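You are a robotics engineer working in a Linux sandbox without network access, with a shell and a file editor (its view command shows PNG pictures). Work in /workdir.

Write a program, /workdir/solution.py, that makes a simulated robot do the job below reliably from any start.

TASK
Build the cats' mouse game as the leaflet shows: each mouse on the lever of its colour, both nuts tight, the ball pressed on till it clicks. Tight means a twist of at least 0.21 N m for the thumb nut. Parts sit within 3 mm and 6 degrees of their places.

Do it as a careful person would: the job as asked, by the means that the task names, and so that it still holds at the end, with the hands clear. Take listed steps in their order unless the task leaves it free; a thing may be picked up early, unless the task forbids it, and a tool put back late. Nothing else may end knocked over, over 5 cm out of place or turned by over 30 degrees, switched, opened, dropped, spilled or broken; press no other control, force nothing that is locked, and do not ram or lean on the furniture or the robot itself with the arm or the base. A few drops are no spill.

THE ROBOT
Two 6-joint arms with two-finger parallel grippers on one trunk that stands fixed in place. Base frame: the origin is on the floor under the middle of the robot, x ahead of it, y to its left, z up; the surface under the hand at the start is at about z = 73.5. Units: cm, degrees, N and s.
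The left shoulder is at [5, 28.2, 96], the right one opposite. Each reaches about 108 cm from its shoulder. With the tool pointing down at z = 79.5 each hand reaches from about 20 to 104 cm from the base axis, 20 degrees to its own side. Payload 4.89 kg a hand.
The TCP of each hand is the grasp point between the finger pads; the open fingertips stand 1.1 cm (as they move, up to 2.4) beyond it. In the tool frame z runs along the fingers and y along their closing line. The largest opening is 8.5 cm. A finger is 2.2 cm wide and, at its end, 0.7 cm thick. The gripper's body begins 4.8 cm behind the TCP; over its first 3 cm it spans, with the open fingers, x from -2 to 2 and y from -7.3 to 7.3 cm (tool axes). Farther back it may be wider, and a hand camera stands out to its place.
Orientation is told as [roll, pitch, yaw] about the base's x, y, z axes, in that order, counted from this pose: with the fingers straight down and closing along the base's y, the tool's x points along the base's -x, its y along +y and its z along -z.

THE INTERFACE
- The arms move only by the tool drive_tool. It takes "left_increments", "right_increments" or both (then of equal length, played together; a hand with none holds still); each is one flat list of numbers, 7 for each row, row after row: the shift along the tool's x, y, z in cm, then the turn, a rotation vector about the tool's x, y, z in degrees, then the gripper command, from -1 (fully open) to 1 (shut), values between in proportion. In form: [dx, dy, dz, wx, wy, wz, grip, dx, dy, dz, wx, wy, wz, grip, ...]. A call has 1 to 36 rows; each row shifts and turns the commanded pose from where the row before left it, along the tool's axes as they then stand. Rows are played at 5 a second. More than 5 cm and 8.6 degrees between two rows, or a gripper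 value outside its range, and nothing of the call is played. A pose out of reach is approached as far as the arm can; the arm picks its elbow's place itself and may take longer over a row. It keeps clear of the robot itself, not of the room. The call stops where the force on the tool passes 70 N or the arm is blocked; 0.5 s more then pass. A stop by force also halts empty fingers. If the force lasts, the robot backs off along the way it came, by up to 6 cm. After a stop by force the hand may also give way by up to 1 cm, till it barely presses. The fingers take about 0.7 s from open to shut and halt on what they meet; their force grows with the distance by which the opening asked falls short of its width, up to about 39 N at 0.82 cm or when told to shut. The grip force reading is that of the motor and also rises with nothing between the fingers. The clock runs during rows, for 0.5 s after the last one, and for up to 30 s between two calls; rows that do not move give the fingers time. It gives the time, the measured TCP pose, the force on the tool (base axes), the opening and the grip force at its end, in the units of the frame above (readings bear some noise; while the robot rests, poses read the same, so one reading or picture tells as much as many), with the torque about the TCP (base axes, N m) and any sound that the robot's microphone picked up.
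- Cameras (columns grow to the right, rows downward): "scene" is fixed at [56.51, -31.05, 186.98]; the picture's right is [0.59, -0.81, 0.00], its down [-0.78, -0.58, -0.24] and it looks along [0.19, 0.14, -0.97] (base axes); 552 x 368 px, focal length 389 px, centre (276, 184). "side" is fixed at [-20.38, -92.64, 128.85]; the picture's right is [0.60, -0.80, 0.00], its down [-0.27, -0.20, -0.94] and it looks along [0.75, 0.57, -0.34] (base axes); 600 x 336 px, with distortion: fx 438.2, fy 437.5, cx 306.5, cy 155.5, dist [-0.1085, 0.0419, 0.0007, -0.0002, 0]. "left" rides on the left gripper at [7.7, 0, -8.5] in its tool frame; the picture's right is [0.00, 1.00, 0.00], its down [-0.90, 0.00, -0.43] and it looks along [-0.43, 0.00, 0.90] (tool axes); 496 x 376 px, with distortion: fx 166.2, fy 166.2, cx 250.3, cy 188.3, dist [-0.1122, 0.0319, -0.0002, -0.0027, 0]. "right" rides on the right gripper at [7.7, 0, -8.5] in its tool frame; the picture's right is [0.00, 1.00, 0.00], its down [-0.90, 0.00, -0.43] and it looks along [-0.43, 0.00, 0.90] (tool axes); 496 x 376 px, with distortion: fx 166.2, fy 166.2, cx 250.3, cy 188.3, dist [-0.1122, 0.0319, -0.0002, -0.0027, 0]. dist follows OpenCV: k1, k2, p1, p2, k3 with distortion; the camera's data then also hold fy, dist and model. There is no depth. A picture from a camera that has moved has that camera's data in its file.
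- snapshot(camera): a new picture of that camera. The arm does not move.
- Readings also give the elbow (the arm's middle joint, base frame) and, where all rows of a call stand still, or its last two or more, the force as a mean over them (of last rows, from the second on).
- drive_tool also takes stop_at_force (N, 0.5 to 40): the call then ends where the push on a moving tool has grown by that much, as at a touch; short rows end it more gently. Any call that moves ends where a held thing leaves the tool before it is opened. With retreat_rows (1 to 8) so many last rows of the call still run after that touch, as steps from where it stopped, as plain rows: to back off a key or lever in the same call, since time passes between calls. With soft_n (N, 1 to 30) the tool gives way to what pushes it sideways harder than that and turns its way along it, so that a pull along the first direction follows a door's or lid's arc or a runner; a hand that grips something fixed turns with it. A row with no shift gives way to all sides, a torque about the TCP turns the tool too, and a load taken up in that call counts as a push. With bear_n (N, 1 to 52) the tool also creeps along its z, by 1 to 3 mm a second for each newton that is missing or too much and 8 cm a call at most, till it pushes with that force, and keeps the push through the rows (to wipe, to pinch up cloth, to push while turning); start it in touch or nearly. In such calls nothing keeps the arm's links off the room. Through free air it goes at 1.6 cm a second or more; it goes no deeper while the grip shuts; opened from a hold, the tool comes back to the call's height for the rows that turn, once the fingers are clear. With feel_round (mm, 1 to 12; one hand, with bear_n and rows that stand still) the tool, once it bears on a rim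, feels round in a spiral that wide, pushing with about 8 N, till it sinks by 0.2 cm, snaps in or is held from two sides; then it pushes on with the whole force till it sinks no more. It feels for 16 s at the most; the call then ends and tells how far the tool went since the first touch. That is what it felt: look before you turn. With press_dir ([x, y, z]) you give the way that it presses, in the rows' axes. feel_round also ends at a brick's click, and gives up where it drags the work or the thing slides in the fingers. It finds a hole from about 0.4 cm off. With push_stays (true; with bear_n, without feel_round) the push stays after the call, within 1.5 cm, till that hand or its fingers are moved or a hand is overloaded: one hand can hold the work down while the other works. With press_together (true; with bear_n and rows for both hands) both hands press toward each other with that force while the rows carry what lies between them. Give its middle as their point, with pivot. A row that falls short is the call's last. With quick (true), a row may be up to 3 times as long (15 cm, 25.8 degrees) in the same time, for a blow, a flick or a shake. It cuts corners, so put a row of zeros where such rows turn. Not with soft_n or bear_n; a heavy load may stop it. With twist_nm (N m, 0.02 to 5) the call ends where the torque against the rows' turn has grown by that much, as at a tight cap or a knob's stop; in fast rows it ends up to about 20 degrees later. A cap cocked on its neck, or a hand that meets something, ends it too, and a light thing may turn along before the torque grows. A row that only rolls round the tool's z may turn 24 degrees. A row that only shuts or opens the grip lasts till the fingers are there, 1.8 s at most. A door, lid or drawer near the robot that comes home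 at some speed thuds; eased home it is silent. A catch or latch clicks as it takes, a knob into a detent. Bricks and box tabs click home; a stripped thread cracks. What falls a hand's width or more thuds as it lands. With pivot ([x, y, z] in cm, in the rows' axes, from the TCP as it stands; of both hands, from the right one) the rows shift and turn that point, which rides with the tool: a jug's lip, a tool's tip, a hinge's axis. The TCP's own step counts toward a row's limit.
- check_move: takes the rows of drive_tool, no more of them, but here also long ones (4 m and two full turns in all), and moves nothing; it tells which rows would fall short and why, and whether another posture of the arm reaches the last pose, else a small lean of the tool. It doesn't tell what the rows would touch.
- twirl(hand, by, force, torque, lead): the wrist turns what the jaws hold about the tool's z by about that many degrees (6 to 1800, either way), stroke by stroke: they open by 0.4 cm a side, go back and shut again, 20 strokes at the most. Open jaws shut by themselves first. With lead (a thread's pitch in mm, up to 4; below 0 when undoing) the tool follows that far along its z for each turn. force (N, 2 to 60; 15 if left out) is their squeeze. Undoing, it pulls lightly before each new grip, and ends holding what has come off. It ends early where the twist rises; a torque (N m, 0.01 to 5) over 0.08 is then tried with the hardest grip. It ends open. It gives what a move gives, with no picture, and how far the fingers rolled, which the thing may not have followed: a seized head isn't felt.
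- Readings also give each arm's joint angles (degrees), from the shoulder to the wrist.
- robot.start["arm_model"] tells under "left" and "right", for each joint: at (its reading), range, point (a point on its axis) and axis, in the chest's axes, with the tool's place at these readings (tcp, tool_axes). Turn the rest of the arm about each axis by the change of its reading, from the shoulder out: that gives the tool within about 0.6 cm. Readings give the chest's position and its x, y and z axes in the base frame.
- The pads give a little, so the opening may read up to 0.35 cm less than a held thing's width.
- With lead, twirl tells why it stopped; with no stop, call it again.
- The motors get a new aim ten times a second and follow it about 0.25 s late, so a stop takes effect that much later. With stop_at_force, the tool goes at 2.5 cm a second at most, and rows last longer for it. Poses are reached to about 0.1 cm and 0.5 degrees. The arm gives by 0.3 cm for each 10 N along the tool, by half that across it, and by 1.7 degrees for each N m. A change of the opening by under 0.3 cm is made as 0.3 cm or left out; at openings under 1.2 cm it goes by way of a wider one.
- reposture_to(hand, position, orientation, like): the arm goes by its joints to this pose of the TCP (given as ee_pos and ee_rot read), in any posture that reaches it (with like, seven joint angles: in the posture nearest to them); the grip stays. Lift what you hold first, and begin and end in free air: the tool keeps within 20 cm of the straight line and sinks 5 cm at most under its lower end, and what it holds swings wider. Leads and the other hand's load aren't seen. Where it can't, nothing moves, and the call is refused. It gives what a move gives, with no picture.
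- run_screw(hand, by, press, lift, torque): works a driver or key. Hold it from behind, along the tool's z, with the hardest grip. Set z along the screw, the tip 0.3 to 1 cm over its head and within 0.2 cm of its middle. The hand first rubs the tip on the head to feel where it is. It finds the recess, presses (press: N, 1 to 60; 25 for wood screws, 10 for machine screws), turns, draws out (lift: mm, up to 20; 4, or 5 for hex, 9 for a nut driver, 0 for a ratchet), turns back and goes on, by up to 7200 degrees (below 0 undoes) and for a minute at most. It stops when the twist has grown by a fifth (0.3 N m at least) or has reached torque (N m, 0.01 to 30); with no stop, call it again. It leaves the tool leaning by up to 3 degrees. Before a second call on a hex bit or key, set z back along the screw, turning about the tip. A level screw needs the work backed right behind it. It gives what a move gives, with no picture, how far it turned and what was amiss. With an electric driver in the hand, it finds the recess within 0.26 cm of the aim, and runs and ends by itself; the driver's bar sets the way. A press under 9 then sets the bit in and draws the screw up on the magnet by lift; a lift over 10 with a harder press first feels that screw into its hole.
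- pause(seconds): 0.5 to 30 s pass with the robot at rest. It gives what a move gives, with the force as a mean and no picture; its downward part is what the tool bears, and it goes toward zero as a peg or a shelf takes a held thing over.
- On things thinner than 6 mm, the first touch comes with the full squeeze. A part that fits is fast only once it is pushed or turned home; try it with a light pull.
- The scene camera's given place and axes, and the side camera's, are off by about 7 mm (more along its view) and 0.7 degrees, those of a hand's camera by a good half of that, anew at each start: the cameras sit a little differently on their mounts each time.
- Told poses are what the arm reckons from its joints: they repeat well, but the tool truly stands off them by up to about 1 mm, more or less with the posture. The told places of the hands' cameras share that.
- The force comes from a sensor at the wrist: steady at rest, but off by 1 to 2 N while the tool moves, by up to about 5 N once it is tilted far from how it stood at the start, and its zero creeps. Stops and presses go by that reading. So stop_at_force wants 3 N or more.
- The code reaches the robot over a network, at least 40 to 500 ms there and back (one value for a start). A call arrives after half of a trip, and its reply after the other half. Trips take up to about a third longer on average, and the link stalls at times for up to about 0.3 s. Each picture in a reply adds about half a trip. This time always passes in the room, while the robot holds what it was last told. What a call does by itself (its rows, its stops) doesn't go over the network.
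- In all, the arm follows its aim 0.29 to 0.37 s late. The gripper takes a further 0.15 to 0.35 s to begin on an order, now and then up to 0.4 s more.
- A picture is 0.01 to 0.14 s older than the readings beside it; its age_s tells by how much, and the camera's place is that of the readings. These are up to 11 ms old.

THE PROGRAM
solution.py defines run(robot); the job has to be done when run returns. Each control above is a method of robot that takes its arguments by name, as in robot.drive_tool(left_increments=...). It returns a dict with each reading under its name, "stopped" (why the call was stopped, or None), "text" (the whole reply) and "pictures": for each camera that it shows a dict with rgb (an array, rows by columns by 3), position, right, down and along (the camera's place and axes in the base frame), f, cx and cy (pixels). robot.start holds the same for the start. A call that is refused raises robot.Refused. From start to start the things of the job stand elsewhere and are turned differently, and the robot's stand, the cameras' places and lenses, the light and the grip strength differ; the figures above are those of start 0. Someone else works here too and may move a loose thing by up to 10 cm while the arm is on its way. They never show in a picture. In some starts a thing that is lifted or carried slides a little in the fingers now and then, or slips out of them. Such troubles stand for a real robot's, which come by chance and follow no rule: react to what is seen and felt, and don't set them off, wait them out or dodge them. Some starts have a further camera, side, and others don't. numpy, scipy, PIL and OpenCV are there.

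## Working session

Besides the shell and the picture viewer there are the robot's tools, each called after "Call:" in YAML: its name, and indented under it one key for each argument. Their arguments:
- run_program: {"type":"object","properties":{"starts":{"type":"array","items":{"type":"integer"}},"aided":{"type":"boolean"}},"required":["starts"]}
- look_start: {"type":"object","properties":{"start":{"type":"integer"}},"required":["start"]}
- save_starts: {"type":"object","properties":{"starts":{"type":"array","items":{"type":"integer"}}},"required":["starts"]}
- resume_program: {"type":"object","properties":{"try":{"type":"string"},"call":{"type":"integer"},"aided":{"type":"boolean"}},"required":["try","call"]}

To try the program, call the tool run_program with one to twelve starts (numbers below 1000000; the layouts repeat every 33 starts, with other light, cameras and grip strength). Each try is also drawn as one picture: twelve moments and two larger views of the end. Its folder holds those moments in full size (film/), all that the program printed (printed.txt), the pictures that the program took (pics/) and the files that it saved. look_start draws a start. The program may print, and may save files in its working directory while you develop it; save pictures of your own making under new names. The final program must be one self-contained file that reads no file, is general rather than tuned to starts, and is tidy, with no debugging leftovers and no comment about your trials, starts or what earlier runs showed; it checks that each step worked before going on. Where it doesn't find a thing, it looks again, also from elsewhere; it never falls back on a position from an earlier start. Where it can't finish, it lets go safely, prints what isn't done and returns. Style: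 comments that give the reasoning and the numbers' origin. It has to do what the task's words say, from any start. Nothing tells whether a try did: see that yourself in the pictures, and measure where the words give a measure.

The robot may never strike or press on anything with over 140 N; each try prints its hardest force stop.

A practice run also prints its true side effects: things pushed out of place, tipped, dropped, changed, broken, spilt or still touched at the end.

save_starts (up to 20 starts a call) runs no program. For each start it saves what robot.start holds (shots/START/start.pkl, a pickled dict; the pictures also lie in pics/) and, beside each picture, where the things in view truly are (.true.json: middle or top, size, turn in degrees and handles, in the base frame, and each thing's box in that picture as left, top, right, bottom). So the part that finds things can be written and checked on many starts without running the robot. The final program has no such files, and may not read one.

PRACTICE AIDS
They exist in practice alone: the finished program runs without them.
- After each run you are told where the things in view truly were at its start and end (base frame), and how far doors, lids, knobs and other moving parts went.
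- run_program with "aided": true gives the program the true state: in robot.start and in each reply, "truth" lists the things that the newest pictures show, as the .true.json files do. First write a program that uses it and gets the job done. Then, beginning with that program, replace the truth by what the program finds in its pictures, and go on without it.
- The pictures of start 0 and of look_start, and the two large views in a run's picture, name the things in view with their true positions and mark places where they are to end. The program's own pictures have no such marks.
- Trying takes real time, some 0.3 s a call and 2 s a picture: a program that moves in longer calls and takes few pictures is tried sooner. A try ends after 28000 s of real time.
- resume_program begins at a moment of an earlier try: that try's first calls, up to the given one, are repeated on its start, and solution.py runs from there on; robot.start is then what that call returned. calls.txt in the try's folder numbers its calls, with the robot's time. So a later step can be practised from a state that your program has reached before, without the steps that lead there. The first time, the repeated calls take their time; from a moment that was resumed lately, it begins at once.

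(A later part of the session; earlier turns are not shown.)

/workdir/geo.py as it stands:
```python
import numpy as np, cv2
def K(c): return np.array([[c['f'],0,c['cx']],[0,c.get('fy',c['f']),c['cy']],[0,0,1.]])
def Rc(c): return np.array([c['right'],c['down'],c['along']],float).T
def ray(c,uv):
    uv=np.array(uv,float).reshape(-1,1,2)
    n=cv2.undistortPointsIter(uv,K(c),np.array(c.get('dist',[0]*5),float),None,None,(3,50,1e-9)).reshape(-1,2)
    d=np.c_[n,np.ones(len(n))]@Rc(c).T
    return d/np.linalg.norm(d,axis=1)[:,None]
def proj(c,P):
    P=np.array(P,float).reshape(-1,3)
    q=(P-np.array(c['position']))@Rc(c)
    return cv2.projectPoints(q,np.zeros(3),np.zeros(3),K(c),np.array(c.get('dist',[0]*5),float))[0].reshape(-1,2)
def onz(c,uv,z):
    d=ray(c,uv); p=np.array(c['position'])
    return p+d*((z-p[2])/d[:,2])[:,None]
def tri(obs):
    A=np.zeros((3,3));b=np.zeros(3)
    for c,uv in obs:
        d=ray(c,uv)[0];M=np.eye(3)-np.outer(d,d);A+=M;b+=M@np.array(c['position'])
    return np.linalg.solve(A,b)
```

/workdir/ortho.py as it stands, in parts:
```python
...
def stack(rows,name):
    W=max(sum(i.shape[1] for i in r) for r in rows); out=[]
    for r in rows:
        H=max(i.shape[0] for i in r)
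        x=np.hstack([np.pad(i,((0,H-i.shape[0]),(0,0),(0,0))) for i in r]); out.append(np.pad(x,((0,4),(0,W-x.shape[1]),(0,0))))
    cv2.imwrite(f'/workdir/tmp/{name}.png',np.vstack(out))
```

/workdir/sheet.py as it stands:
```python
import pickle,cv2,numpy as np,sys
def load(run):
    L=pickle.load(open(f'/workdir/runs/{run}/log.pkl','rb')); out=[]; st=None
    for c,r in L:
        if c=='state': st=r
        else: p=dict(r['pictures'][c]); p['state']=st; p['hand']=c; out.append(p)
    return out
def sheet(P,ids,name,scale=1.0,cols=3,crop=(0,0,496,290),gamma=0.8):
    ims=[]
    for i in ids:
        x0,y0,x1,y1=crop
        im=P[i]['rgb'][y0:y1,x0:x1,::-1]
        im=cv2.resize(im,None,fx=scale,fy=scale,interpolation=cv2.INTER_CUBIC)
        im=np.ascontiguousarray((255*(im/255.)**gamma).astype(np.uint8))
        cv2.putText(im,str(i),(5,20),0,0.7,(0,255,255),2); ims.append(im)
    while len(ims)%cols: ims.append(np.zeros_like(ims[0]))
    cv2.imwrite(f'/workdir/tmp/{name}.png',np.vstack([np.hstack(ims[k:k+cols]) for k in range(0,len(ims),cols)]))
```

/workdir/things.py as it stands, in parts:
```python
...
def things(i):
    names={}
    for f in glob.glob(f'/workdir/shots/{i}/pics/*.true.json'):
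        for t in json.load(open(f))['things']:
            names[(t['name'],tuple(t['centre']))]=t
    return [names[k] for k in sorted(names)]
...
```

```bash
mkdir -p /workdir/src && cd /workdir && cat > src/10_geometry.py <<'E'
import cv2
import numpy as np
from scipy.spatial import ConvexHull
from scipy.spatial.transform import Rotation

# ----------------------------------------------------------------------------------------------
# Geometry. Lengths are cm, angles degrees, poses 4 x 4 matrices in the robot's base frame.
# ----------------------------------------------------------------------------------------------

X, Y, Z = np.eye(3)


def unit(v):
    v = np.asarray(v, float)
    return v / (np.linalg.norm(v, axis=-1, keepdims=True) + 1e-12)


def turn(axis, degrees):
    return Rotation.from_rotvec(unit(axis) * np.radians(degrees)).as_matrix()


def pose(at=(0, 0, 0), rot=None):
    T = np.eye(4)
    T[:3, 3] = at
    if rot is not None:
        T[:3, :3] = rot
    return T


def inv(T):
    return pose(-T[:3, :3].T @ T[:3, 3], T[:3, :3].T)


def apply(T, points):
    return np.asarray(points, float) @ T[:3, :3].T + T[:3, 3]


def shifted(T, by):
    return pose(T[:3, 3] + by, T[:3, :3])


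def rotvec(R):
    return Rotation.from_matrix(R).as_rotvec(degrees=True)


def turned(T, vector, about):
    """T after a turn (rotation vector in base axes) about a point."""
    R = Rotation.from_rotvec(vector, degrees=True).as_matrix()
    return pose(about + R @ (T[:3, 3] - about), R @ T[:3, :3])


def apart(A, B):
    """Distance and angle between two poses."""
    return np.linalg.norm(A[:3, 3] - B[:3, 3]), np.linalg.norm(rotvec(A[:3, :3].T @ B[:3, :3]))


def between(A, B, share):
    rot = Rotation.from_rotvec(rotvec(A[:3, :3].T @ B[:3, :3]) * share, degrees=True)
    return pose(A[:3, 3] + share * (B[:3, 3] - A[:3, 3]), A[:3, :3] @ rot.as_matrix())


def angle(a, b):
    return np.degrees(np.arccos(np.clip(unit(a) @ unit(b), -1, 1)))


def heading(T):
    return np.degrees(np.arctan2(T[1, 0], T[0, 0]))


def wrap(degrees, period=360):
    return (degrees + period / 2) % period - period / 2


def swing(a, b):
    """The shortest turn that takes direction a to b."""
    axis = np.cross(a, b)
    return turn(axis if np.linalg.norm(axis) > 1e-9 else np.cross(a, (0.6, 0.8, 0.1)), angle(a, b))


def ring(count):
    a = (np.arange(count) + 0.5) * 2 * np.pi / count
    return np.c_[np.cos(a), np.sin(a), np.zeros(count)]


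def spaced(low, high, step):
    count = max(1, int(round((high - low) / step + 1e-3)))
    return low + (np.arange(count) + 0.5) * (high - low) / count


class Shape:
    """A rigid body made of convex solids, with the points that a picture of it is matched by.

    edges: rows of point, tangent, normals of the two faces that meet there, weight, own colour?
    skin:  rows of point, normal, weight, own colour?; on round faces, where outlines may fall
    """

    STEP = 0.25

    def __init__(self):
        self.edges, self.skin = np.zeros((0, 14)), np.zeros((0, 8))
        self.solids, self.cloud = [], np.zeros((0, 3))

    def _edge(self, points, tangents, first, second, weight, own):
        n = len(points)
        columns = [np.broadcast_to(c, (n, 3)) for c in (points, tangents, first, second)]
        self.edges = np.r_[self.edges, np.c_[(*columns, np.full(n, weight), np.full(n, own))]]

    def solid(self, corners):
        """A convex solid that hides and obstructs, given by its corners."""
        corners = np.asarray(corners, float)
        planes = np.unique(np.round(ConvexHull(corners).equations, 5) + 0.0, axis=0)
        middle = (corners.max(0) + corners.min(0)) / 2
        self.solids.append((planes, middle, np.linalg.norm(corners - middle, axis=1).max()))
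        return self

    def box(self, x, y, z, weight=1.0, own=True, foot=1.0):
        """foot weighs the lower edges, which may lie in a contact shadow or be no edges at all."""
        span, axes = np.array([x, y, z], float), np.eye(3)
        for k in range(3):
            a, b = (k + 1) % 3, (k + 2) % 3
            along = spaced(*span[k], self.STEP)[:, None] * axes[k]
            for i in (0, 1):
                for j in (0, 1):
                    low = (a == 2 and i == 0) or (b == 2 and j == 0)
                    self._edge(along + span[a, i] * axes[a] + span[b, j] * axes[b], axes[k],
                               (2 * i - 1) * axes[a], (2 * j - 1) * axes[b],
                               weight * (foot if low else 1), own)
        ticks = [np.linspace(*s, int(np.ceil((s[1] - s[0]) / 0.6)) + 1) for s in span]
        grid = np.stack(np.meshgrid(*ticks), -1).reshape(-1, 3)
        self.cloud = np.r_[self.cloud, grid[np.isclose(grid[..., None], span).any((1, 2))]]
        return self.solid([(i, j, k) for i in x for j in y for k in z])

    def lathe(self, profile, place=np.eye(4), weight=1.0, own=True, foot=1.0):
        """A convex body of revolution about the z of place; profile: (radius, z) from below."""
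        profile = np.array(profile, float)
        R, around = place[:3, :3], ring(64)
        outline = np.r_[[[0, profile[0, 1]]], profile, [[0, profile[-1, 1]]]]
        normals = unit(np.diff(outline, axis=0)[:, ::-1] * (1, -1))
        for k, (r, z) in enumerate(profile):
            if r > 0.15 and normals[k] @ normals[k + 1] < 0.8:
                out = ring(int(round(2 * np.pi * r / self.STEP)))
                faces = [(n[0] * out + n[1] * Z) @ R.T for n in normals[k:k + 2]]
                self._edge(apply(place, r * out + z * Z), np.cross(Z, out) @ R.T, *faces,
                           weight * (foot if k == 0 else 1), own)
        for a, b, n in zip(profile, profile[1:], normals[1:]):
            length = np.linalg.norm(b - a)
            for s in spaced(0, 1, self.STEP / length):
                r, z = a + s * (b - a)
                rows = np.c_[apply(place, r * around + z * Z), (n[0] * around + n[1] * Z) @ R.T,
                             np.full(64, weight), np.full(64, own)]
                self.skin = np.r_[self.skin, rows]
        for a, b in zip(outline, outline[1:]):
            for s in np.linspace(0, 1, int(np.linalg.norm(b - a) / 0.6) + 2)[1:]:
                r, z = a + s * (b - a)
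                self.cloud = np.r_[self.cloud, apply(place, r * ring(int(r * 9) + 5) + z * Z)]
        return self.solid(apply(place, np.vstack([r * ring(12) + z * Z for r, z in profile])))

    def hole(self, at, radius, side=1, weight=1.0):
        """The rim of an upright hole in a face that looks up (side 1) or down (-1)."""
        out = ring(int(round(2 * np.pi * radius / self.STEP * 1.5)))
        self._edge(at + radius * out, np.cross(Z, out), side * Z, side * Z, weight, False)
        return self
E
cat > src/30_vision.py <<'E'


# ----------------------------------------------------------------------------------------------
# Vision: shapes are laid on the edges in the hand cameras' pictures.
# ----------------------------------------------------------------------------------------------

# The camera in the tool frame, as the robot tells it (mean of its readings).
MOUNT = pose((7.674, 0, -8.425), turn(Y, -25.48) @ turn(Z, 90))


class Camera:
    """A hand's camera. It sits about 4 mm and 0.4 degrees off the told mount; error holds that."""

    def __init__(self):
        self.error = np.zeros(6)

    @property
    def mount(self):
        return MOUNT @ pose(self.error[:3], Rotation.from_rotvec(self.error[3:], True).as_matrix())


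class View:
    """One picture of a hand camera, with the tool's pose and opening at that time."""

    def __init__(self, picture, camera, opening):
        self.camera, self.opening = camera, opening
        axes = np.array([picture["right"], picture["down"], picture["along"]], float).T
        told = pose(picture["position"], Rotation.from_matrix(axes).as_matrix())
        self.tool = told @ inv(MOUNT)
        self.error = np.zeros(6)  # the arm's own error at this pose
        self.focal = np.array([picture["f"], picture.get("fy", picture["f"])])
        self.centre = np.array([picture["cx"], picture["cy"]])
        self.dist = np.array(picture.get("dist", np.zeros(5)), float)
        self.rgb = np.asarray(picture["rgb"])
        self.size = np.array(self.rgb.shape[1::-1])
        # Brightness and two colour differences. Colour counts for more: shadows have none.
        mix = np.array([[0.33, 0.33, 0.33], [1.1, -1.1, 0], [0.4, 0.4, -0.8]], np.float32)
        self.tones = cv2.transform(self.rgb.astype(np.float32), mix)

    @property
    def true_tool(self):
        return shifted(turned(self.tool, self.error[3:], self.tool[:3, 3]), self.error[:3])

    @property
    def eye(self):
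        return self.true_tool @ self.camera.mount

    def pixels(self, local):
        """Pixels of points given in the camera's frame."""
        k1, k2, p1, p2, k3 = self.dist
        flat = np.clip(local[..., :2] / np.maximum(local[..., 2:], 0.5), -3, 3)
        x, y = flat[..., 0], flat[..., 1]
        r2 = x * x + y * y
        gain = 1 + r2 * (k1 + r2 * (k2 + r2 * k3))
        bent = np.stack([x * gain + 2 * p1 * x * y + p2 * (r2 + 2 * x * x),
                         y * gain + p1 * (r2 + 2 * y * y) + 2 * p2 * x * y], -1)
        return bent * self.focal + self.centre

    def project(self, points):
        return self.pixels(apply(inv(self.eye), points))

    def rays(self, pixels):
        K = np.array([[self.focal[0], 0, self.centre[0]], [0, self.focal[1], self.centre[1]],
                      [0, 0, 1]])
        flat = cv2.undistortPointsIter(np.reshape(pixels, (-1, 1, 2)).astype(float), K, self.dist,
                                       None, None, (3, 30, 1e-6)).reshape(-1, 2)
        return unit(np.c_[flat, np.ones(len(flat))]) @ self.eye[:3, :3].T

    def inside(self, pixels, margin=4):
        return np.all((pixels > margin) & (pixels < self.size - 1 - margin), axis=-1)


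def sample(image, pixels):
    flat = np.asarray(pixels, np.float32).reshape(-1, 2)
    rows = np.pad(flat, ((0, -len(flat) % 256), (0, 0))).reshape(-1, 256, 2)
    if not len(rows):
        return np.zeros(pixels.shape[:-1] + image.shape[2:], np.float32)
    values = cv2.remap(image, rows, None, cv2.INTER_LINEAR, borderMode=cv2.BORDER_REPLICATE)
    return values.reshape(-1, *image.shape[2:])[:len(flat)].reshape(
        pixels.shape[:-1] + image.shape[2:])


def hidden(points, eye, shape, T, grow):
    """Which points the shape at pose T, grown by so much, hides from the eye."""
    points, eye = apply(inv(T), points), apply(inv(T), eye)
    sight = eye - points
    length = np.maximum(np.sum(sight * sight, 1), 1e-9)
    result = np.zeros(len(points), bool)
    for planes, middle, radius in shape.solids:
        nearest = np.clip(np.sum((middle - points) * sight, 1) / length, 0, 1)
        miss = points + nearest[:, None] * sight - middle
        k = np.flatnonzero((np.sum(miss * miss, 1) < (radius + max(grow, 0)) ** 2) & ~result)
        if len(k):
            height = points[k] @ planes[:, :3].T + planes[:, 3] - grow
            rate = sight[k] @ planes[:, :3].T + 1e-12
            cut = -height / rate
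            enter = np.maximum(np.where(rate < 0, cut, 0).max(1), 0)
            result[k] = enter < np.minimum(np.where(rate > 0, cut, 1).min(1), 1)
    return result


class Body:
    """A shape at a pose: in the base frame, or in the tool frame while `held`.

    slack is how far off the pose may be: along x, y, z (cm), then about them (degrees).
    """

    def __init__(self, shape, T, slack=(1, 1, 1, 10, 10, 10), held=False):
        self.shape, self.T, self.slack, self.held = shape, T, np.array(slack, float), held
        self.support, self.seen, self.doubt = 0.0, 0, self.slack

    def pose_in(self, view):
        return view.true_tool @ self.T if self.held else self.T


def outline(body, view, others):
    """The body's edge points that the view can see: rows of point and tangent (in the body's
    frame), weight, and 1 or -1 where the body's colour ends on the tangent's one or other side."""
    T = body.pose_in(view)
    eye = view.eye[:3, 3]
    own_eye = apply(inv(T), eye)
    edges, skin = body.shape.edges, body.shape.skin
    sight = unit(own_eye - edges[:, :3])
    first, second = np.sum(edges[:, 6:9] * sight, 1), np.sum(edges[:, 9:12] * sight, 1)
    outward = np.sign(np.sum(np.cross(edges[:, 3:6], sight) * (edges[:, 6:9] + edges[:, 9:12]), 1))
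    rim = np.minimum(first, second) < 0
    rows = np.c_[edges[:, :6], edges[:, 12], outward * rim * edges[:, 13]]
    # A face seen almost edge on merges with its neighbour, so its inner edge is left out.
    rows = rows[(np.maximum(first, second) > 0.02) & (rim | (np.minimum(first, second) > 0.12))
                & (edges[:, 12] > 0) & (np.abs(np.sum(edges[:, 3:6] * sight, 1)) < 0.96)]
    sight = unit(own_eye - skin[:, :3])
    grazing = (np.abs(np.sum(skin[:, 3:6] * sight, 1)) < 0.05) & (skin[:, 6] > 0)
    skin, sight = skin[grazing], sight[grazing]
    rows = np.r_[rows, np.c_[skin[:, :3], unit(np.cross(sight, skin[:, 3:6])), skin[:, 6:8]]]
    points = apply(T, rows[:, :3])
    local = apply(inv(view.eye), points)
    keep = view.inside(view.pixels(local)) & (local[:, 2] > 2)
    rows, points = rows[keep], points[keep]
    covers = [(body.shape, T, -0.04), (gripper(view.opening), view.true_tool, 0.1)]
    covers += [(o.shape, o.pose_in(view), 0.05) for o in others if o is not body]
    for cover in covers:
        keep = ~hidden(points, eye, *cover)
        rows, points = rows[keep], points[keep]
    return rows


class Trace:
    """The edges that one view shows along the normals of one body's outline."""

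    def __init__(self, body, view, rows, reach):
        self.body, self.view, self.rows = body, view, rows
        T = body.pose_in(view)
        points, tangents = apply(T, rows[:, :3]), rows[:, 3:6] @ T[:3, :3].T
        self.pixels = view.project(points)
        along = (view.project(points + 0.01 * tangents) - self.pixels) * 100
        # Points closer together than two pixels tell the same thing twice.
        self.weight = rows[:, 6] * np.minimum(np.linalg.norm(along, axis=1) * Shape.STEP / 2, 1)
        along = unit(along)
        self.normal = np.c_[-along[:, 1], along[:, 0]]
        offsets = np.arange(-reach - 1, reach + 1.01, 0.5)
        line = self.pixels[:, None] + offsets[:, None] * self.normal[:, None]
        profile = sum(sample(view.tones, line + s * along[:, None]) for s in (-1.2, 0, 1.2)) / 3
        slope = np.linalg.norm(profile[:, 3:] - profile[:, :-3], axis=2) / 1.5
        left, mid, right = slope[:, :-2], slope[:, 1:-1], slope[:, 2:]
        peaks = np.where((mid > left) & (mid >= right), mid, 0)
        best = np.argsort(-peaks, axis=1)[:, :4]
        left, mid, right, peak = (np.take_along_axis(a, best, 1) for a in (left, mid, right, peaks))
        fine = 0.5 * (left - right) / np.minimum(left - 2 * mid + right, -1e-6)
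        self.offsets = offsets[best] + 1.25 + 0.5 * np.clip(fine, -1, 1)
        # Grain alone gives slopes of 1 to 2 levels a pixel. Of two edges the stronger is likelier.
        self.strength = peak ** 4 / (peak ** 4 + 2.5 ** 4) * np.sqrt(peak / (peak[:, :1] + 1e-6))

    def residuals(self, blur):
        """How far each point is from its edge (px), its weight, and the derivative by the point."""
        points = apply(self.body.pose_in(self.view), self.rows[:, :3])
        moved = self.view.project(points[:, None] + np.r_[np.zeros((1, 3)), np.eye(3) * 1e-3])
        across = np.sum((moved - self.pixels[:, None]) * self.normal[:, None], 2)
        gaps = self.offsets - across[:, :1]
        likely = self.strength * np.exp(-0.5 * (gaps / blur) ** 2)
        total = likely.sum(1) + 1e-12
        self.match = total / (total + 0.15)
        return (np.sum(likely * gaps, 1) / total, self.weight * self.match, points,
                (across[:, 1:] - across[:, :1]) * 1e3)


# How far a told pose may be off from picture to picture, and a camera from its told mount.
ARM_SLACK = np.array([0.03, 0.03, 0.03, 0.06, 0.06, 0.06])
MOUNT_SLACK = np.array([0.4, 0.4, 0.4, 0.5, 0.5, 0.5])


def fit(bodies, views, others=(), blurs=(3, 1.5, 0.8), cameras=(), pivot=None):
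    """Lays the bodies on the views' edges by robust least squares, from coarse to fine.

    `others` only hide things. The views' errors are fitted along, and those of `cameras`.
    Leaves in each body the share of its outline that met an edge and the doubt that remains.
    """
    unknowns = [*bodies, *views, *cameras]
    column = {id(u): np.arange(6) + 6 * k for k, u in enumerate(unknowns)}
    slack = np.concatenate([b.slack for b in bodies] + [ARM_SLACK] * len(views)
                           + [MOUNT_SLACK] * len(cameras))
    gone = np.concatenate([np.zeros(6 * len(bodies))] + [u.error for u in (*views, *cameras)])
    scene = [*bodies, *(o for o in others if not any(o is b for b in bodies))]

    def motion(points, slope, about, axes=np.eye(3)):
        return np.c_[slope @ axes, np.radians(np.cross(points - about, slope)) @ axes]

    for blur in blurs:
        traces = [Trace(b, v, outline(b, v, scene), np.ceil(2 * blur + 1))
                  for b in bodies for v in views]
        traces = [t for t in traces if len(t.rows) > 3]
        for _ in range(4):
            normal, pull = np.diag(slack ** -2.0), -gone / slack ** 2
            for trace in traces:
                body, view = trace.body, trace.view
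                gap, weight, points, slope = trace.residuals(blur)
                frame = view.true_tool[:3, :3] if body.held else np.eye(3)
                blocks = {id(body): motion(points, slope, body.pose_in(view)[:3, 3], frame)}
                if not body.held:
                    blocks[id(view)] = -motion(points, slope, view.true_tool[:3, 3])
                if id(view.camera) in column:
                    blocks[id(view.camera)] = -motion(points, slope, view.eye[:3, 3],
                                                      view.eye[:3, :3])
                k = np.concatenate([column[key] for key in blocks])
                J = np.hstack(list(blocks.values()))
                weighted = J.T * weight / max(blur, 0.8) ** 2
                normal[np.ix_(k, k)] += weighted @ J
                pull[k] += weighted @ gap
            step = np.linalg.solve(normal, pull)
            gone += step
            for body in bodies:
                s = step[column[id(body)]]
                body.T = shifted(turned(body.T, s[3:], body.T[:3, 3]), s[:3])
            for thing in (*views, *cameras):
                thing.error = gone[column[id(thing)]]
    doubt = np.sqrt(np.diag(np.linalg.inv(normal)))
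    for body in bodies:
        own = [t for t in traces if t.body is body]
        body.seen = sum(t.weight.sum() for t in own)
        body.support = sum(t.weight @ t.match for t in own) / max(body.seen, 1e-6) / 0.87
        body.doubt = doubt[column[id(body)]]
    return traces
E
cat > src/20_parts.py <<'E'


def finger_reach(opening):
    """How far the fingertips stand beyond the TCP: they swing on links, out as they close.
    Measured by touching the table at these openings."""
    return np.interp(opening, (0, 0.9, 2.1, 3.4, 5.1, 6.85, 7.7, 8.5),
                     (2.36, 2.38, 2.35, 2.26, 2.02, 1.64, 1.38, 1.06))


_GRIPPERS = {}


def gripper(opening):
    """The hand at an opening, in the tool frame: pads, links, body, camera."""
    opening = round(float(opening) * 10) / 10
    if opening not in _GRIPPERS:
        half, tip = opening / 2, finger_reach(opening)
        knuckle = np.interp(opening, (0, 3.4, 8.5), (6.3, 6.9, 7.4))
        hand = Shape()
        for s in (-1, 1):
            for section in ([(half, tip), (half + 0.75, tip), (half + 0.9, tip - 3.8),
                             (half, tip - 3.8)], ):
                hand.solid([(x, s * y, z) for x in (-1.1, 1.1) for y, z in section])
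            for section in ([(half + 0.2, tip - 3.8), (half + 1.2, tip - 3.3), (half + 2.7, tip - 4.6),
                             (knuckle, -7), (knuckle - 1, -9.5), (0.6, -9.5), (0.6, -7)], ):
                hand.solid([(x, s * y, z) for x in (-1.95, 1.95) for y, z in section])
        hand.solid(np.vstack([3.8 * ring(10) + z * Z for z in (-7.2, -19)]))
        _GRIPPERS[opening] = hand
    return _GRIPPERS[opening]
E
cat > build.sh <<'E'
#!/bin/bash
cd /workdir; cat src/*.py > core.py
E
chmod +x build.sh; ./build.sh
cat > dims.py <<'E'
from core import *
def upright(x,y,z=0): return pose((x,y,z))
def base(d):
    s=Shape()
    s.box((-d['px'],d['px']),(-d['py'],d['py']),(0,d['pz']),foot=0.3)
    c=d['mid']
    spans=[(c+k*5-d['bw'],c+k*5+d['bw']) for k in(-1,0,1)]+[(c+d['e0'],c+d['e1']),(c-d['e1'],c-d['e0'])]
    for y in spans:
        for x in((d['bx']-d['bo'],d['bx']-d['bi']),(d['bx']+d['bi'],d['bx']+d['bo'])): s.box(x,y,(1.2,d['bz']),foot=0)
    for k in(-1,1):
        s.lathe([(d['kr'],4.4),(d['kr'],d['kz'])],upright(d['bx'],c+k*d['ky']),foot=0)
        s.lathe([(d['sr'],1.2),(d['sr'],d['sz'])],upright(d['sx'],c+k*d['sy']),foot=0)
        s.lathe([(d['tr'],d['sz']),(d['tr'],d['tz'])],upright(d['sx'],c+k*d['sy']),foot=0)
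        for j in(-1,1): s.lathe([(d['dr'],1.2),(d['dr'],d['dz'])],upright(d['sx']+j*d['dx'],c+k*d['sy']),foot=0)
        s.box((d['w1'],d['w2']),sorted((c+k*d['wy0'],c+k*d['wy1'])),(1.2,d['wz']),foot=0)
    s.box((d['r0'],d['r1']),(c-d['ry'],c+d['ry']),(1.2,d['rz']),foot=0)
    s.box((d['w0'],d['w1']),(c-d['wy'],c+d['wy']),(1.2,d['wz']),foot=0)
    s.box((d['w2'],d['w3']),(c-d['wy1'],c+d['wy1']),(1.2,d['wz']),foot=0)
    s.lathe([(d['Pr'],1.2),(d['Pr'],d['Pz'])],upright(d['Px'],d['Py']),foot=0)
    s.lathe([(d['Qr'],d['Pz']),(d['Qr'],d['Qz'])],upright(d['Px'],d['Py']),foot=0)
    return s
D={}
D['base']=dict(px=10,py=18,pz=1.2,mid=4.4,bw=1.4,e0=8.6,e1=12.5,bx=-3,bo=1.2,bi=.45,bz=4.4,kr=.4,kz=6.0,ky=11.2,sr=.3,sz=8,tr=.4,tz=9.5,sx=4.5,sy=11.2,dr=.25,dz=2.2,dx=1.8,
 w0=7.1,w1=7.6,w2=9.5,w3=10,wy=9.5,wy0=12.6,wy1=13.1,wz=2.2,r0=5.4,r1=6.6,ry=9.5,rz=2.7,Pr=.7,Pz=17.5,Px=-2,Py=-14,Qr=.4,Qz=18.8)
def lid(d):
    s=Shape().box((-d['x'],d['x']),(-d['y'],d['y']),(0,d['z']),foot=.3)
    for y in(-7.5,-2.5,2.5,7.5): s.hole((0,y*d['pitch']/5,d['z']),d['R'])
    for y in(-1,1): s.hole((0,y*d['hy'],d['z']),d['r'])
    return s
D['lid']=dict(x=2.8,y=12.8,z=1.2,R=1.8,r=.5,hy=11.2,pitch=5)
def overlay(view,bodies,scale=3,crop=None,others=()):
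    im=cv2.resize(view.rgb[:,:,::-1],None,fx=scale,fy=scale,interpolation=cv2.INTER_CUBIC)
    im=np.ascontiguousarray(np.clip(im*(215./np.percentile(view.rgb,98)),0,255).astype(np.uint8)); allp=[]
    for b in bodies:
        rows=outline(b,view,[*bodies,*others]); uv=view.project(apply(b.pose_in(view),rows[:,:3])); allp.append(uv)
        for p in (uv+.5)*scale-.5: cv2.circle(im,(int(p[0]*16),int(p[1]*16)),12,(255,0,255),-1,cv2.LINE_AA,4)
    if crop is None: return im
    if isinstance(crop,int):
        a=np.vstack(allp)
        if not len(a): return im[:10,:10]
        crop=(*np.maximum(a.min(0)-crop,0),*(a.max(0)+crop))
    x0,y0,x1,y1=[int(v*scale) for v in crop]; return im[y0:y1,x0:x1]
def refine(make,d,body,views,others=(),blurs=(1.5,1,.7,.7),fixed=(),also=(),cameras=()):
    for blur in blurs:
        body.shape=make(d); fit([body,*also],views,others,(blur,),cameras)
        names=[k for k in d if k not in fixed]; s0=body.shape
        # index rows through the weight-free copies
        Js=[];rs=[];ws=[]
        alt=[]
        for k in names:
            e=dict(d);e[k]+=1e-5; s=make(e)
            if s.edges.shape!=s0.edges.shape or s.skin.shape!=s0.skin.shape: e[k]-=2e-5; s=make(e); sg=-1
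            else: sg=1
            alt.append(sg*np.r_[s.edges[:,:3]-s0.edges[:,:3],s.skin[:,:3]-s0.skin[:,:3]]/1e-5)
        alt=np.array(alt)
        from scipy.spatial import cKDTree
        tree=cKDTree(np.r_[s0.edges[:,:3],s0.skin[:,:3]])
        for v in views:
            rows=outline(body,v,[*also,*others])
            if len(rows)<4: continue
            t=Trace(body,v,rows,np.ceil(2*blur+1)); gap,w,pts,slope=t.residuals(blur); T=body.pose_in(v)
            idx=tree.query(rows[:,:3])[1]
            J=np.einsum('kni,ni->nk',alt[:,idx],slope@T[:3,:3])
            Js.append(np.c_[J,slope,np.radians(np.cross(pts-T[:3,3],slope))]);rs.append(gap);ws.append(w)
        J=np.vstack(Js);r=np.concatenate(rs);w=np.concatenate(ws)
        N=(J.T*w)@J+np.diag(np.r_[np.full(len(names),1/.3**2),body.slack**-2.]); x=np.linalg.solve(N,(J.T*w)@r); sd=np.sqrt(np.diag(np.linalg.inv(N)))
        for k,dx in zip(names,x): d[k]+=1.3*dx
    body.shape=make(d)
    print(' '.join(f'{k}={d[k]:.2f}'+('?' if s>.03 else '') for k,s in zip(names,sd)),'| rms',round(np.sqrt(np.average(r*r,weights=w)),2),'sup',round(body.support,2),np.round(body.T[:3,3],2),round(heading(body.T),2),round(angle(body.T[:3,2],Z),1))
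E
cat > m1.py <<'E'
from dims import *
from sheet import load
from ortho import stack
import time,pickle
P=load('006_start0'); cam=Camera(); cam.error=np.array([.28,-.14,.26,-.31,-.25,-.04])
V=[View(p,cam,8.5) for p in P]
flat=(.5,.5,.05,.02,.02,2)
B=Body(base(D['base']),pose((88.7,-18,74.4)),flat); Ld=Body(lid(D['lid']),pose((72.1,-18.6,74.4)),flat)
t=time.time(); fit([B,Ld],V[:38],cameras=[cam],blurs=(1.5,1)); print(time.time()-t,cam.error,B.T[:3,3],B.support,Ld.T[:3,3],Ld.support)
refine(lid,D['lid'],Ld,V[:38],also=[B],cameras=[cam],blurs=(1,.7))
refine(base,D['base'],B,V[:38],also=[Ld],cameras=[cam],blurs=(1.5,1.5,1,1,.7,.7))
print(cam.error); print(np.std([v.error for v in V[:38]],0))
pickle.dump((D,cam.error,B.T,Ld.T),open('tmp/m1.pkl','wb'))
stack([[overlay(V[16],[B,Ld],3.5,(0,60,496,230))],[overlay(V[21],[B,Ld],3.5,(0,60,496,330))]],'a')
E
python3 m1.py
```

```text
1.6029772758483887 [ 0.282277   -0.13986063  0.22254685 -0.35515361 -0.22800278 -0.13137135] [ 88.68921643 -17.97796678  74.44118113] 0.93562153088217 [ 72.10493844 -18.63160661  74.33075802] 0.9666408180462351
x=2.80 y=12.80 z=1.14 R=1.81 r=0.39 hy=11.28 pitch=4.99 | rms 0.34 sup 0.96 [ 72.11 -18.64  74.41] 0.06 0.1
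px=9.91 py=17.99 pz=0.91 mid=4.55 bw=1.36 e0=8.67 e1=12.48 bx=-2.93 bo=1.20 bi=0.44 bz=4.22 kr=0.35 kz=5.70 ky=11.30 sr=0.36 sz=7.79 tr=0.36 tz=8.92 sx=4.59 sy=11.29 dr=0.24 dz=1.78 dx=1.78 w0=7.11 w1=7.79 w2=9.53 w3=10.10 wy=9.53 wy0=12.56 wy1=13.11 wz=1.82 r0=5.47 r1=6.66 ry=9.48 rz=2.45 Pr=0.67 Pz=17.22 Px=-1.89 Py=-13.81 Qr=0.30 Qz=18.41 | rms 0.44 sup 0.9 [ 88.61 -18.09  74.71] 0.04 0.1
[ 0.29463403 -0.15742004  0.24257503 -0.34029876 -0.2688432  -0.11570538]
[0.02576976 0.02866942 0.02342588 0.03890984 0.06737566 0.05356153]
```

View /workdir/tmp/a.png

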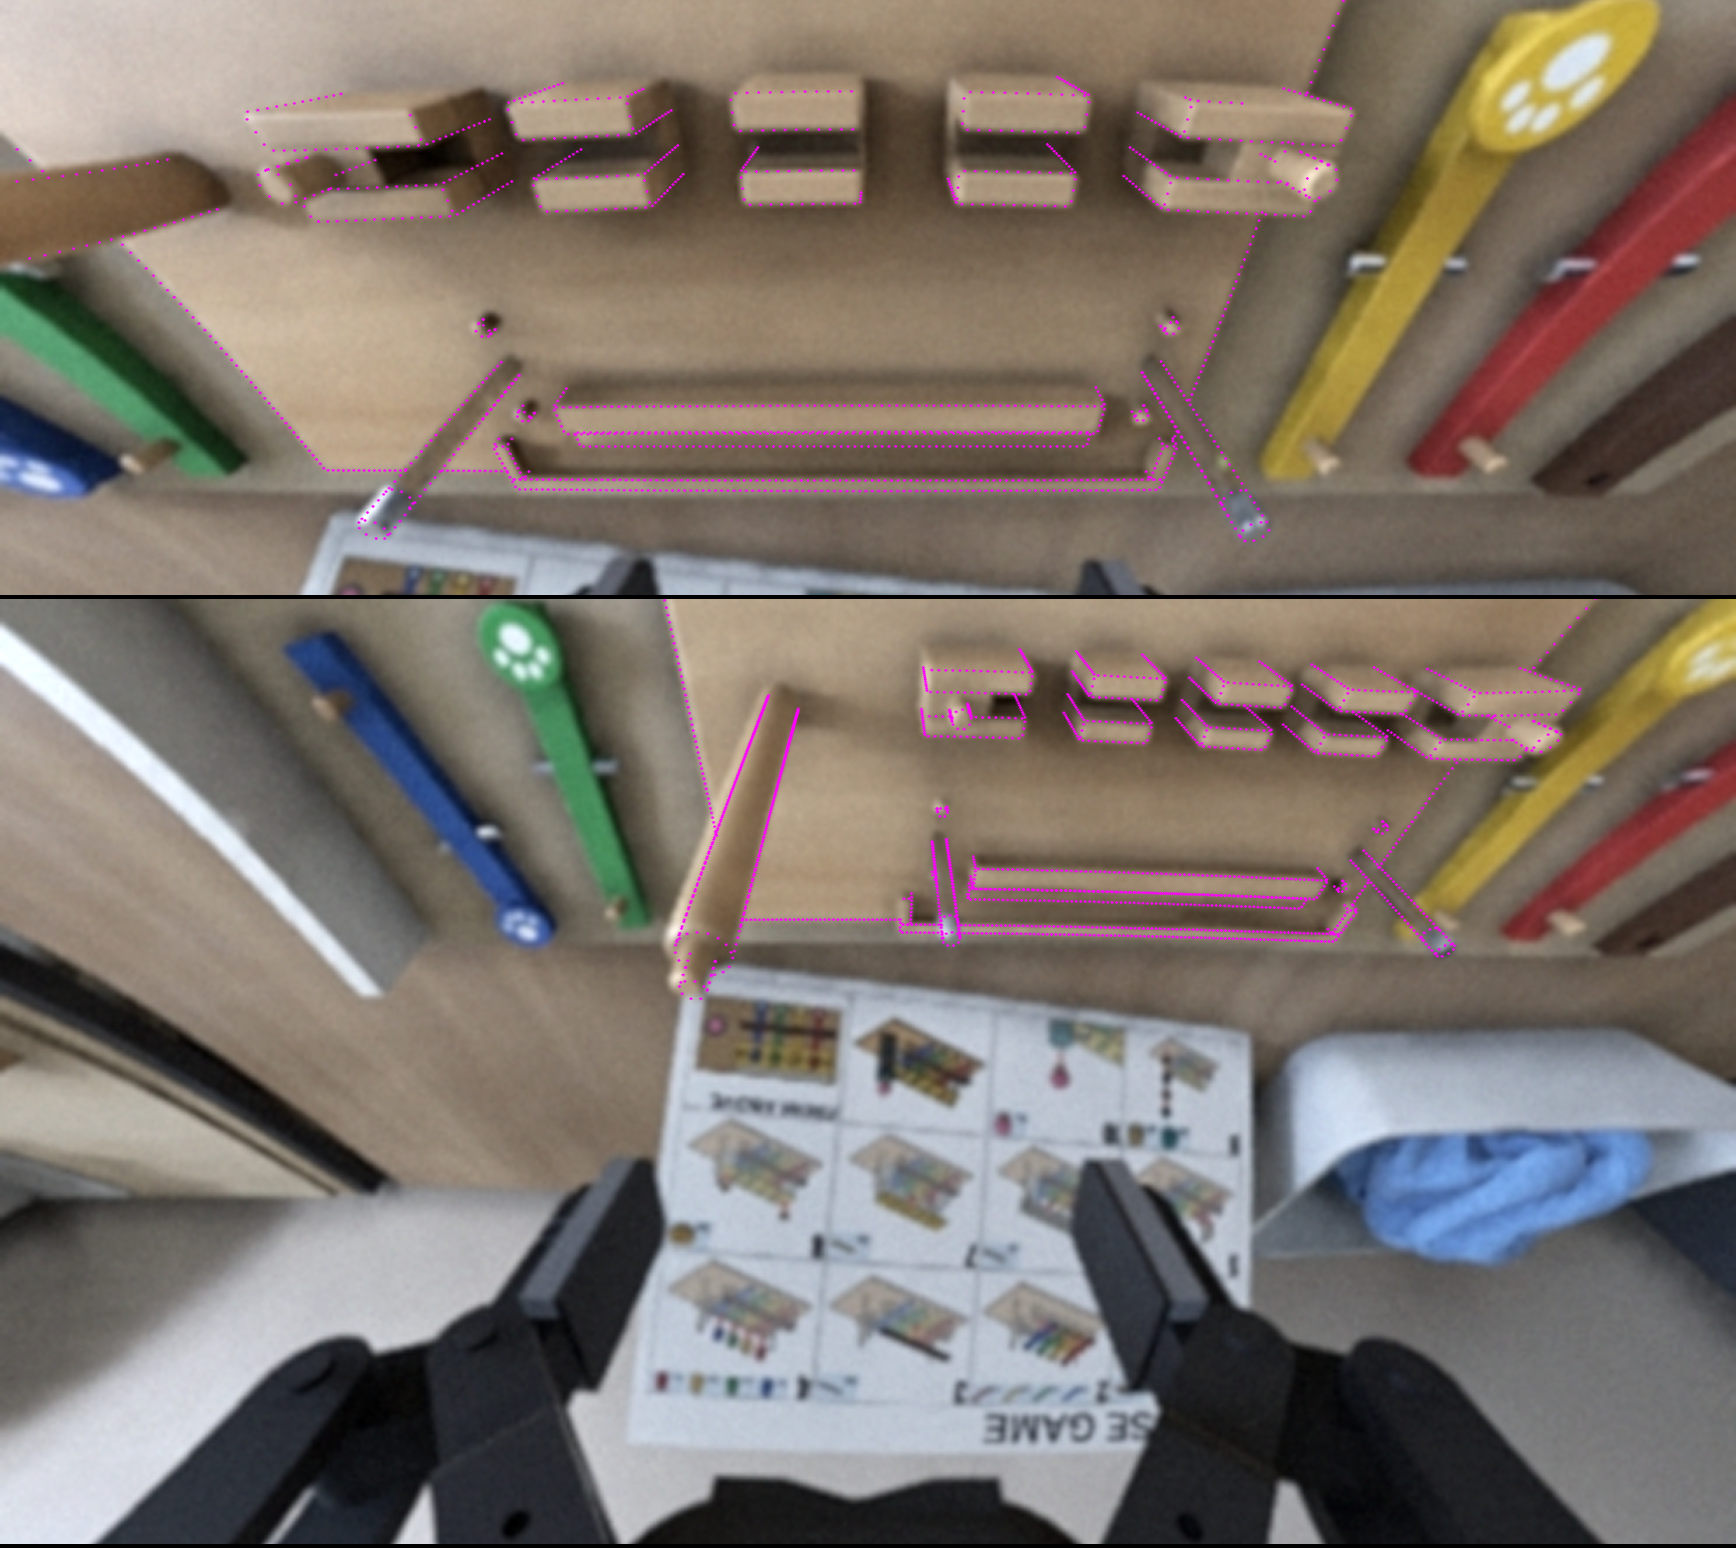

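```bash
cd /workdir && cat >> dims.py <<'E'
def lever(d):
    s=Shape().box((d['x0'],d['x1']),(-d['y'],d['y']),(0,d['z']),foot=.3)
    s.lathe([(d['R'],d['z']),(d['R'],d['pz'])],upright(d['px'],0))
    s.lathe([(d['r'],d['z']),(d['r'],d['gz'])],upright(d['gx'],0),own=False,foot=0)
    s.lathe([(d['ar'],-d['al']),(d['ar'],d['al'])],pose((d['ax'],0,d['az']),turn(X,90)),own=False)
    return s
D['lever']=dict(x0=-8,x1=8.3,y=.9,z=1.2,R=1.5,pz=1.7,px=-6.8,r=.3,gz=2.7,gx=6.7,ar=.3,al=2.1,ax=-1,az=.6)
def block(d):
    s=Shape().box((-d['x'],d['x']),(-d['y'],d['y']),(0,d['z']),foot=.3)
    s.hole((0,0,d['z']),d['R'])
    for x in(-1,1): s.hole((x*d['hx'],0,d['z']),d['r'])
    return s
D['block']=dict(x=2.8,y=1.2,z=5.5,R=.45,r=.35,hx=1.8)
def wall(d): return Shape().box((-d['x'],d['x']),(-d['y'],d['y']),(0,d['z']),foot=.3)
D['wall']=dict(x=.8,y=12.5,z=5.5)
def keeper(d):
    s=Shape().box((-d['x'],d['x']),(-d['y'],d['y']),(0,d['z']),foot=.3)
    for y in(-1,1): s.hole((0,y*d['hy'],d['z']),d['r'])
    return s
D['keeper']=dict(x=1.2,y=12.5,z=1.2,r=.45,hy=11.3)
def drum(d): return Shape().lathe([(d['R'],0),(d['R'],d['z'])],foot=.3).hole((0,0,d['z']),d['r'])
D['drum']=dict(R=2.6,z=4,r=.85); D['nut']=dict(R=1.3,z=1.0,r=.4)
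E
cat > m2.py <<'E'
from dims import *
from sheet import load
from ortho import stack
import time,pickle
P=load('006_start0'); cam=Camera(); D0,cam.error,_,_=pickle.load(open('tmp/m1.pkl','rb'))
V=[View(p,cam,8.5) for p in P]
flat=(.5,.5,.002,.02,.02,2)
d=D['base']; d.update(D0['base']); d.update(Py=-14,Pr=.75,Px=-1.95,Pz=17.4,Qz=18.8,Qr=.4,mid=4.45,bx=-3,sx=4.5,Py_=0); d.pop('Py_')
for k in('pz','bz','kz','sz','tz','dz','wz','rz'): d[k]+=.3
for k in('w0','w1','w2','w3','r0','r1'): d[k]-=.09
B=Body(base(d),pose((88.7,-18,74.4)),(.002,)*6); Ld=Body(lid(D0['lid']),pose((72.1,-18.6,74.4)),flat)
refine(base,d,B,V[:38],also=[Ld],cameras=[cam],blurs=(1.5,1.5,1,1,.7,.7,.7))
print(cam.error,Ld.T[:3,3])
refine(lid,D0['lid'],Ld,V[:38],also=[B],blurs=(1,.7,.7))
G=Body(lever(D['lever']),pose((91,-42.3,74.4)),(.002,.5,.002,.02,.02,2)); refine(lever,D['lever'],G,V[19:24]+V[37:47],also=[B],blurs=(3,2,1.5,1,1,.7,.7))
Yl=Body(lever(D['lever']),pose((91,6.3,74.4)),(.002,.5,.002,.02,.02,2)); refine(lever,dict(D['lever']),Yl,V[11:18]+V[29:37],also=[B],blurs=(1,.7,.7))
K=Body(block(D['block']),pose((74.4,-.2,74.4),turn(Z,90)),flat); refine(block,D['block'],K,V[:17]+V[23:37],also=[B,Ld],blurs=(1.5,1,.7,.7))
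W=Body(wall(D['wall']),pose((88,-57.5,74.4),turn(Z,90)),flat); refine(wall,D['wall'],W,V[37:47],also=[G],blurs=(1.5,1,.7,.7))
T=Body(drum(D['drum']),pose((63.2,-55.9,73.5)),(.5,.5,.002,.02,.02,.02)); refine(drum,D['drum'],T,V[45:52],blurs=(2,1.5,1,.7,.7))
r=V[47].rays([[(1549-1290)/1.3,(573-338)/1.3]])[0]; e=V[47].eye[:3,3]; p=e+r*(75.4-e[2])/r[2]; print(p)
N=Body(drum(D['nut']),pose((p[0],p[1],74.4)),(.5,.5,.002,.02,.02,.02)); refine(drum,D['nut'],N,V[44:51],others=[W,T],blurs=(2,1.5,1,.7,.7))
pickle.dump((D,cam.error,B.T,Ld.T),open('tmp/m2.pkl','wb'))
stack([[overlay(V[39],[G],5,8),overlay(V[40],[G],5,8),overlay(V[42],[G],5,8),overlay(V[46],[N],6,8),],[overlay(V[14],[K],4,8),overlay(V[21],[B],8,(170,60,230,130)),overlay(V[22],[B],6,(160,110,260,220)),overlay(V[48],[N],8,8)]],'a')
E
python3 m2.py
```

```text
px=9.92 py=17.97 pz=1.22 mid=4.53 bw=1.36 e0=8.66 e1=12.47 bx=-2.95 bo=1.20 bi=0.44 bz=4.52 kr=0.35 kz=6.01 ky=11.29 sr=0.36 sz=8.10 tr=0.38 tz=9.12 sx=4.55 sy=11.27 dr=0.25 dz=2.12 dx=1.78 w0=6.95 w1=7.76 w2=9.50 w3=10.07 wy=9.52 wy0=12.57 wy1=13.11 wz=2.10 r0=5.44 r1=6.63 ry=9.48 rz=2.73 Pr=0.78 Pz=17.31 Px=-1.91 Py=-13.99 Qr=0.36 Qz=18.57 | rms 0.44 sup 0.9 [ 88.68 -18.02  74.4 ] 0.0 0.0
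[ 0.3205434  -0.09723245  0.29405427 -0.25626001 -0.24810078 -0.08476186] [ 72.15903485 -18.56688607  74.39557866]
x=2.80 y=12.80 z=1.14 R=1.81 r=0.39 hy=11.27 pitch=4.99 | rms 0.33 sup 0.96 [ 72.15 -18.57  74.4 ] -0.01 0.3
x0=-8.02 x1=8.23 y=0.99 z=1.00 R=1.33 pz=1.63 px=-6.95 r=0.01 gz=2.65? gx=6.59 ar=0.25 al=2.05 ax=-1.30 az=0.65 | rms 0.48 sup 0.88 [ 90.99 -42.31  74.4 ] -0.08 0.0
x0=-8.06 x1=8.25 y=1.02 z=0.98 R=1.32 pz=1.63 px=-6.93 r=-0.00 gz=2.61? gx=6.73 ar=0.28 al=1.95 ax=-1.39 az=0.64 | rms 0.47 sup 0.86 [91.   6.3 74.4] -0.51 0.0
x=2.77 y=1.20 z=5.42 R=0.41 r=0.33 hx=1.80 | rms 0.35 sup 0.96 [74.42 -0.21 74.39] 90.02 0.1
x=0.75 y=12.42 z=5.45 | rms 0.4 sup 0.97 [ 87.96 -57.48  74.39] 89.97 0.1
R=2.54 z=3.91 r=0.83 | rms 0.53 sup 0.87 [ 63.21 -55.87  73.5 ] 0.0 0.0
[ 70.68828544 -59.87566442  75.4       ]
R=1.36 z=1.30 r=0.38 | rms 0.43 sup 0.91 [ 70.75 -59.76  74.41] -0.0 0.0
```

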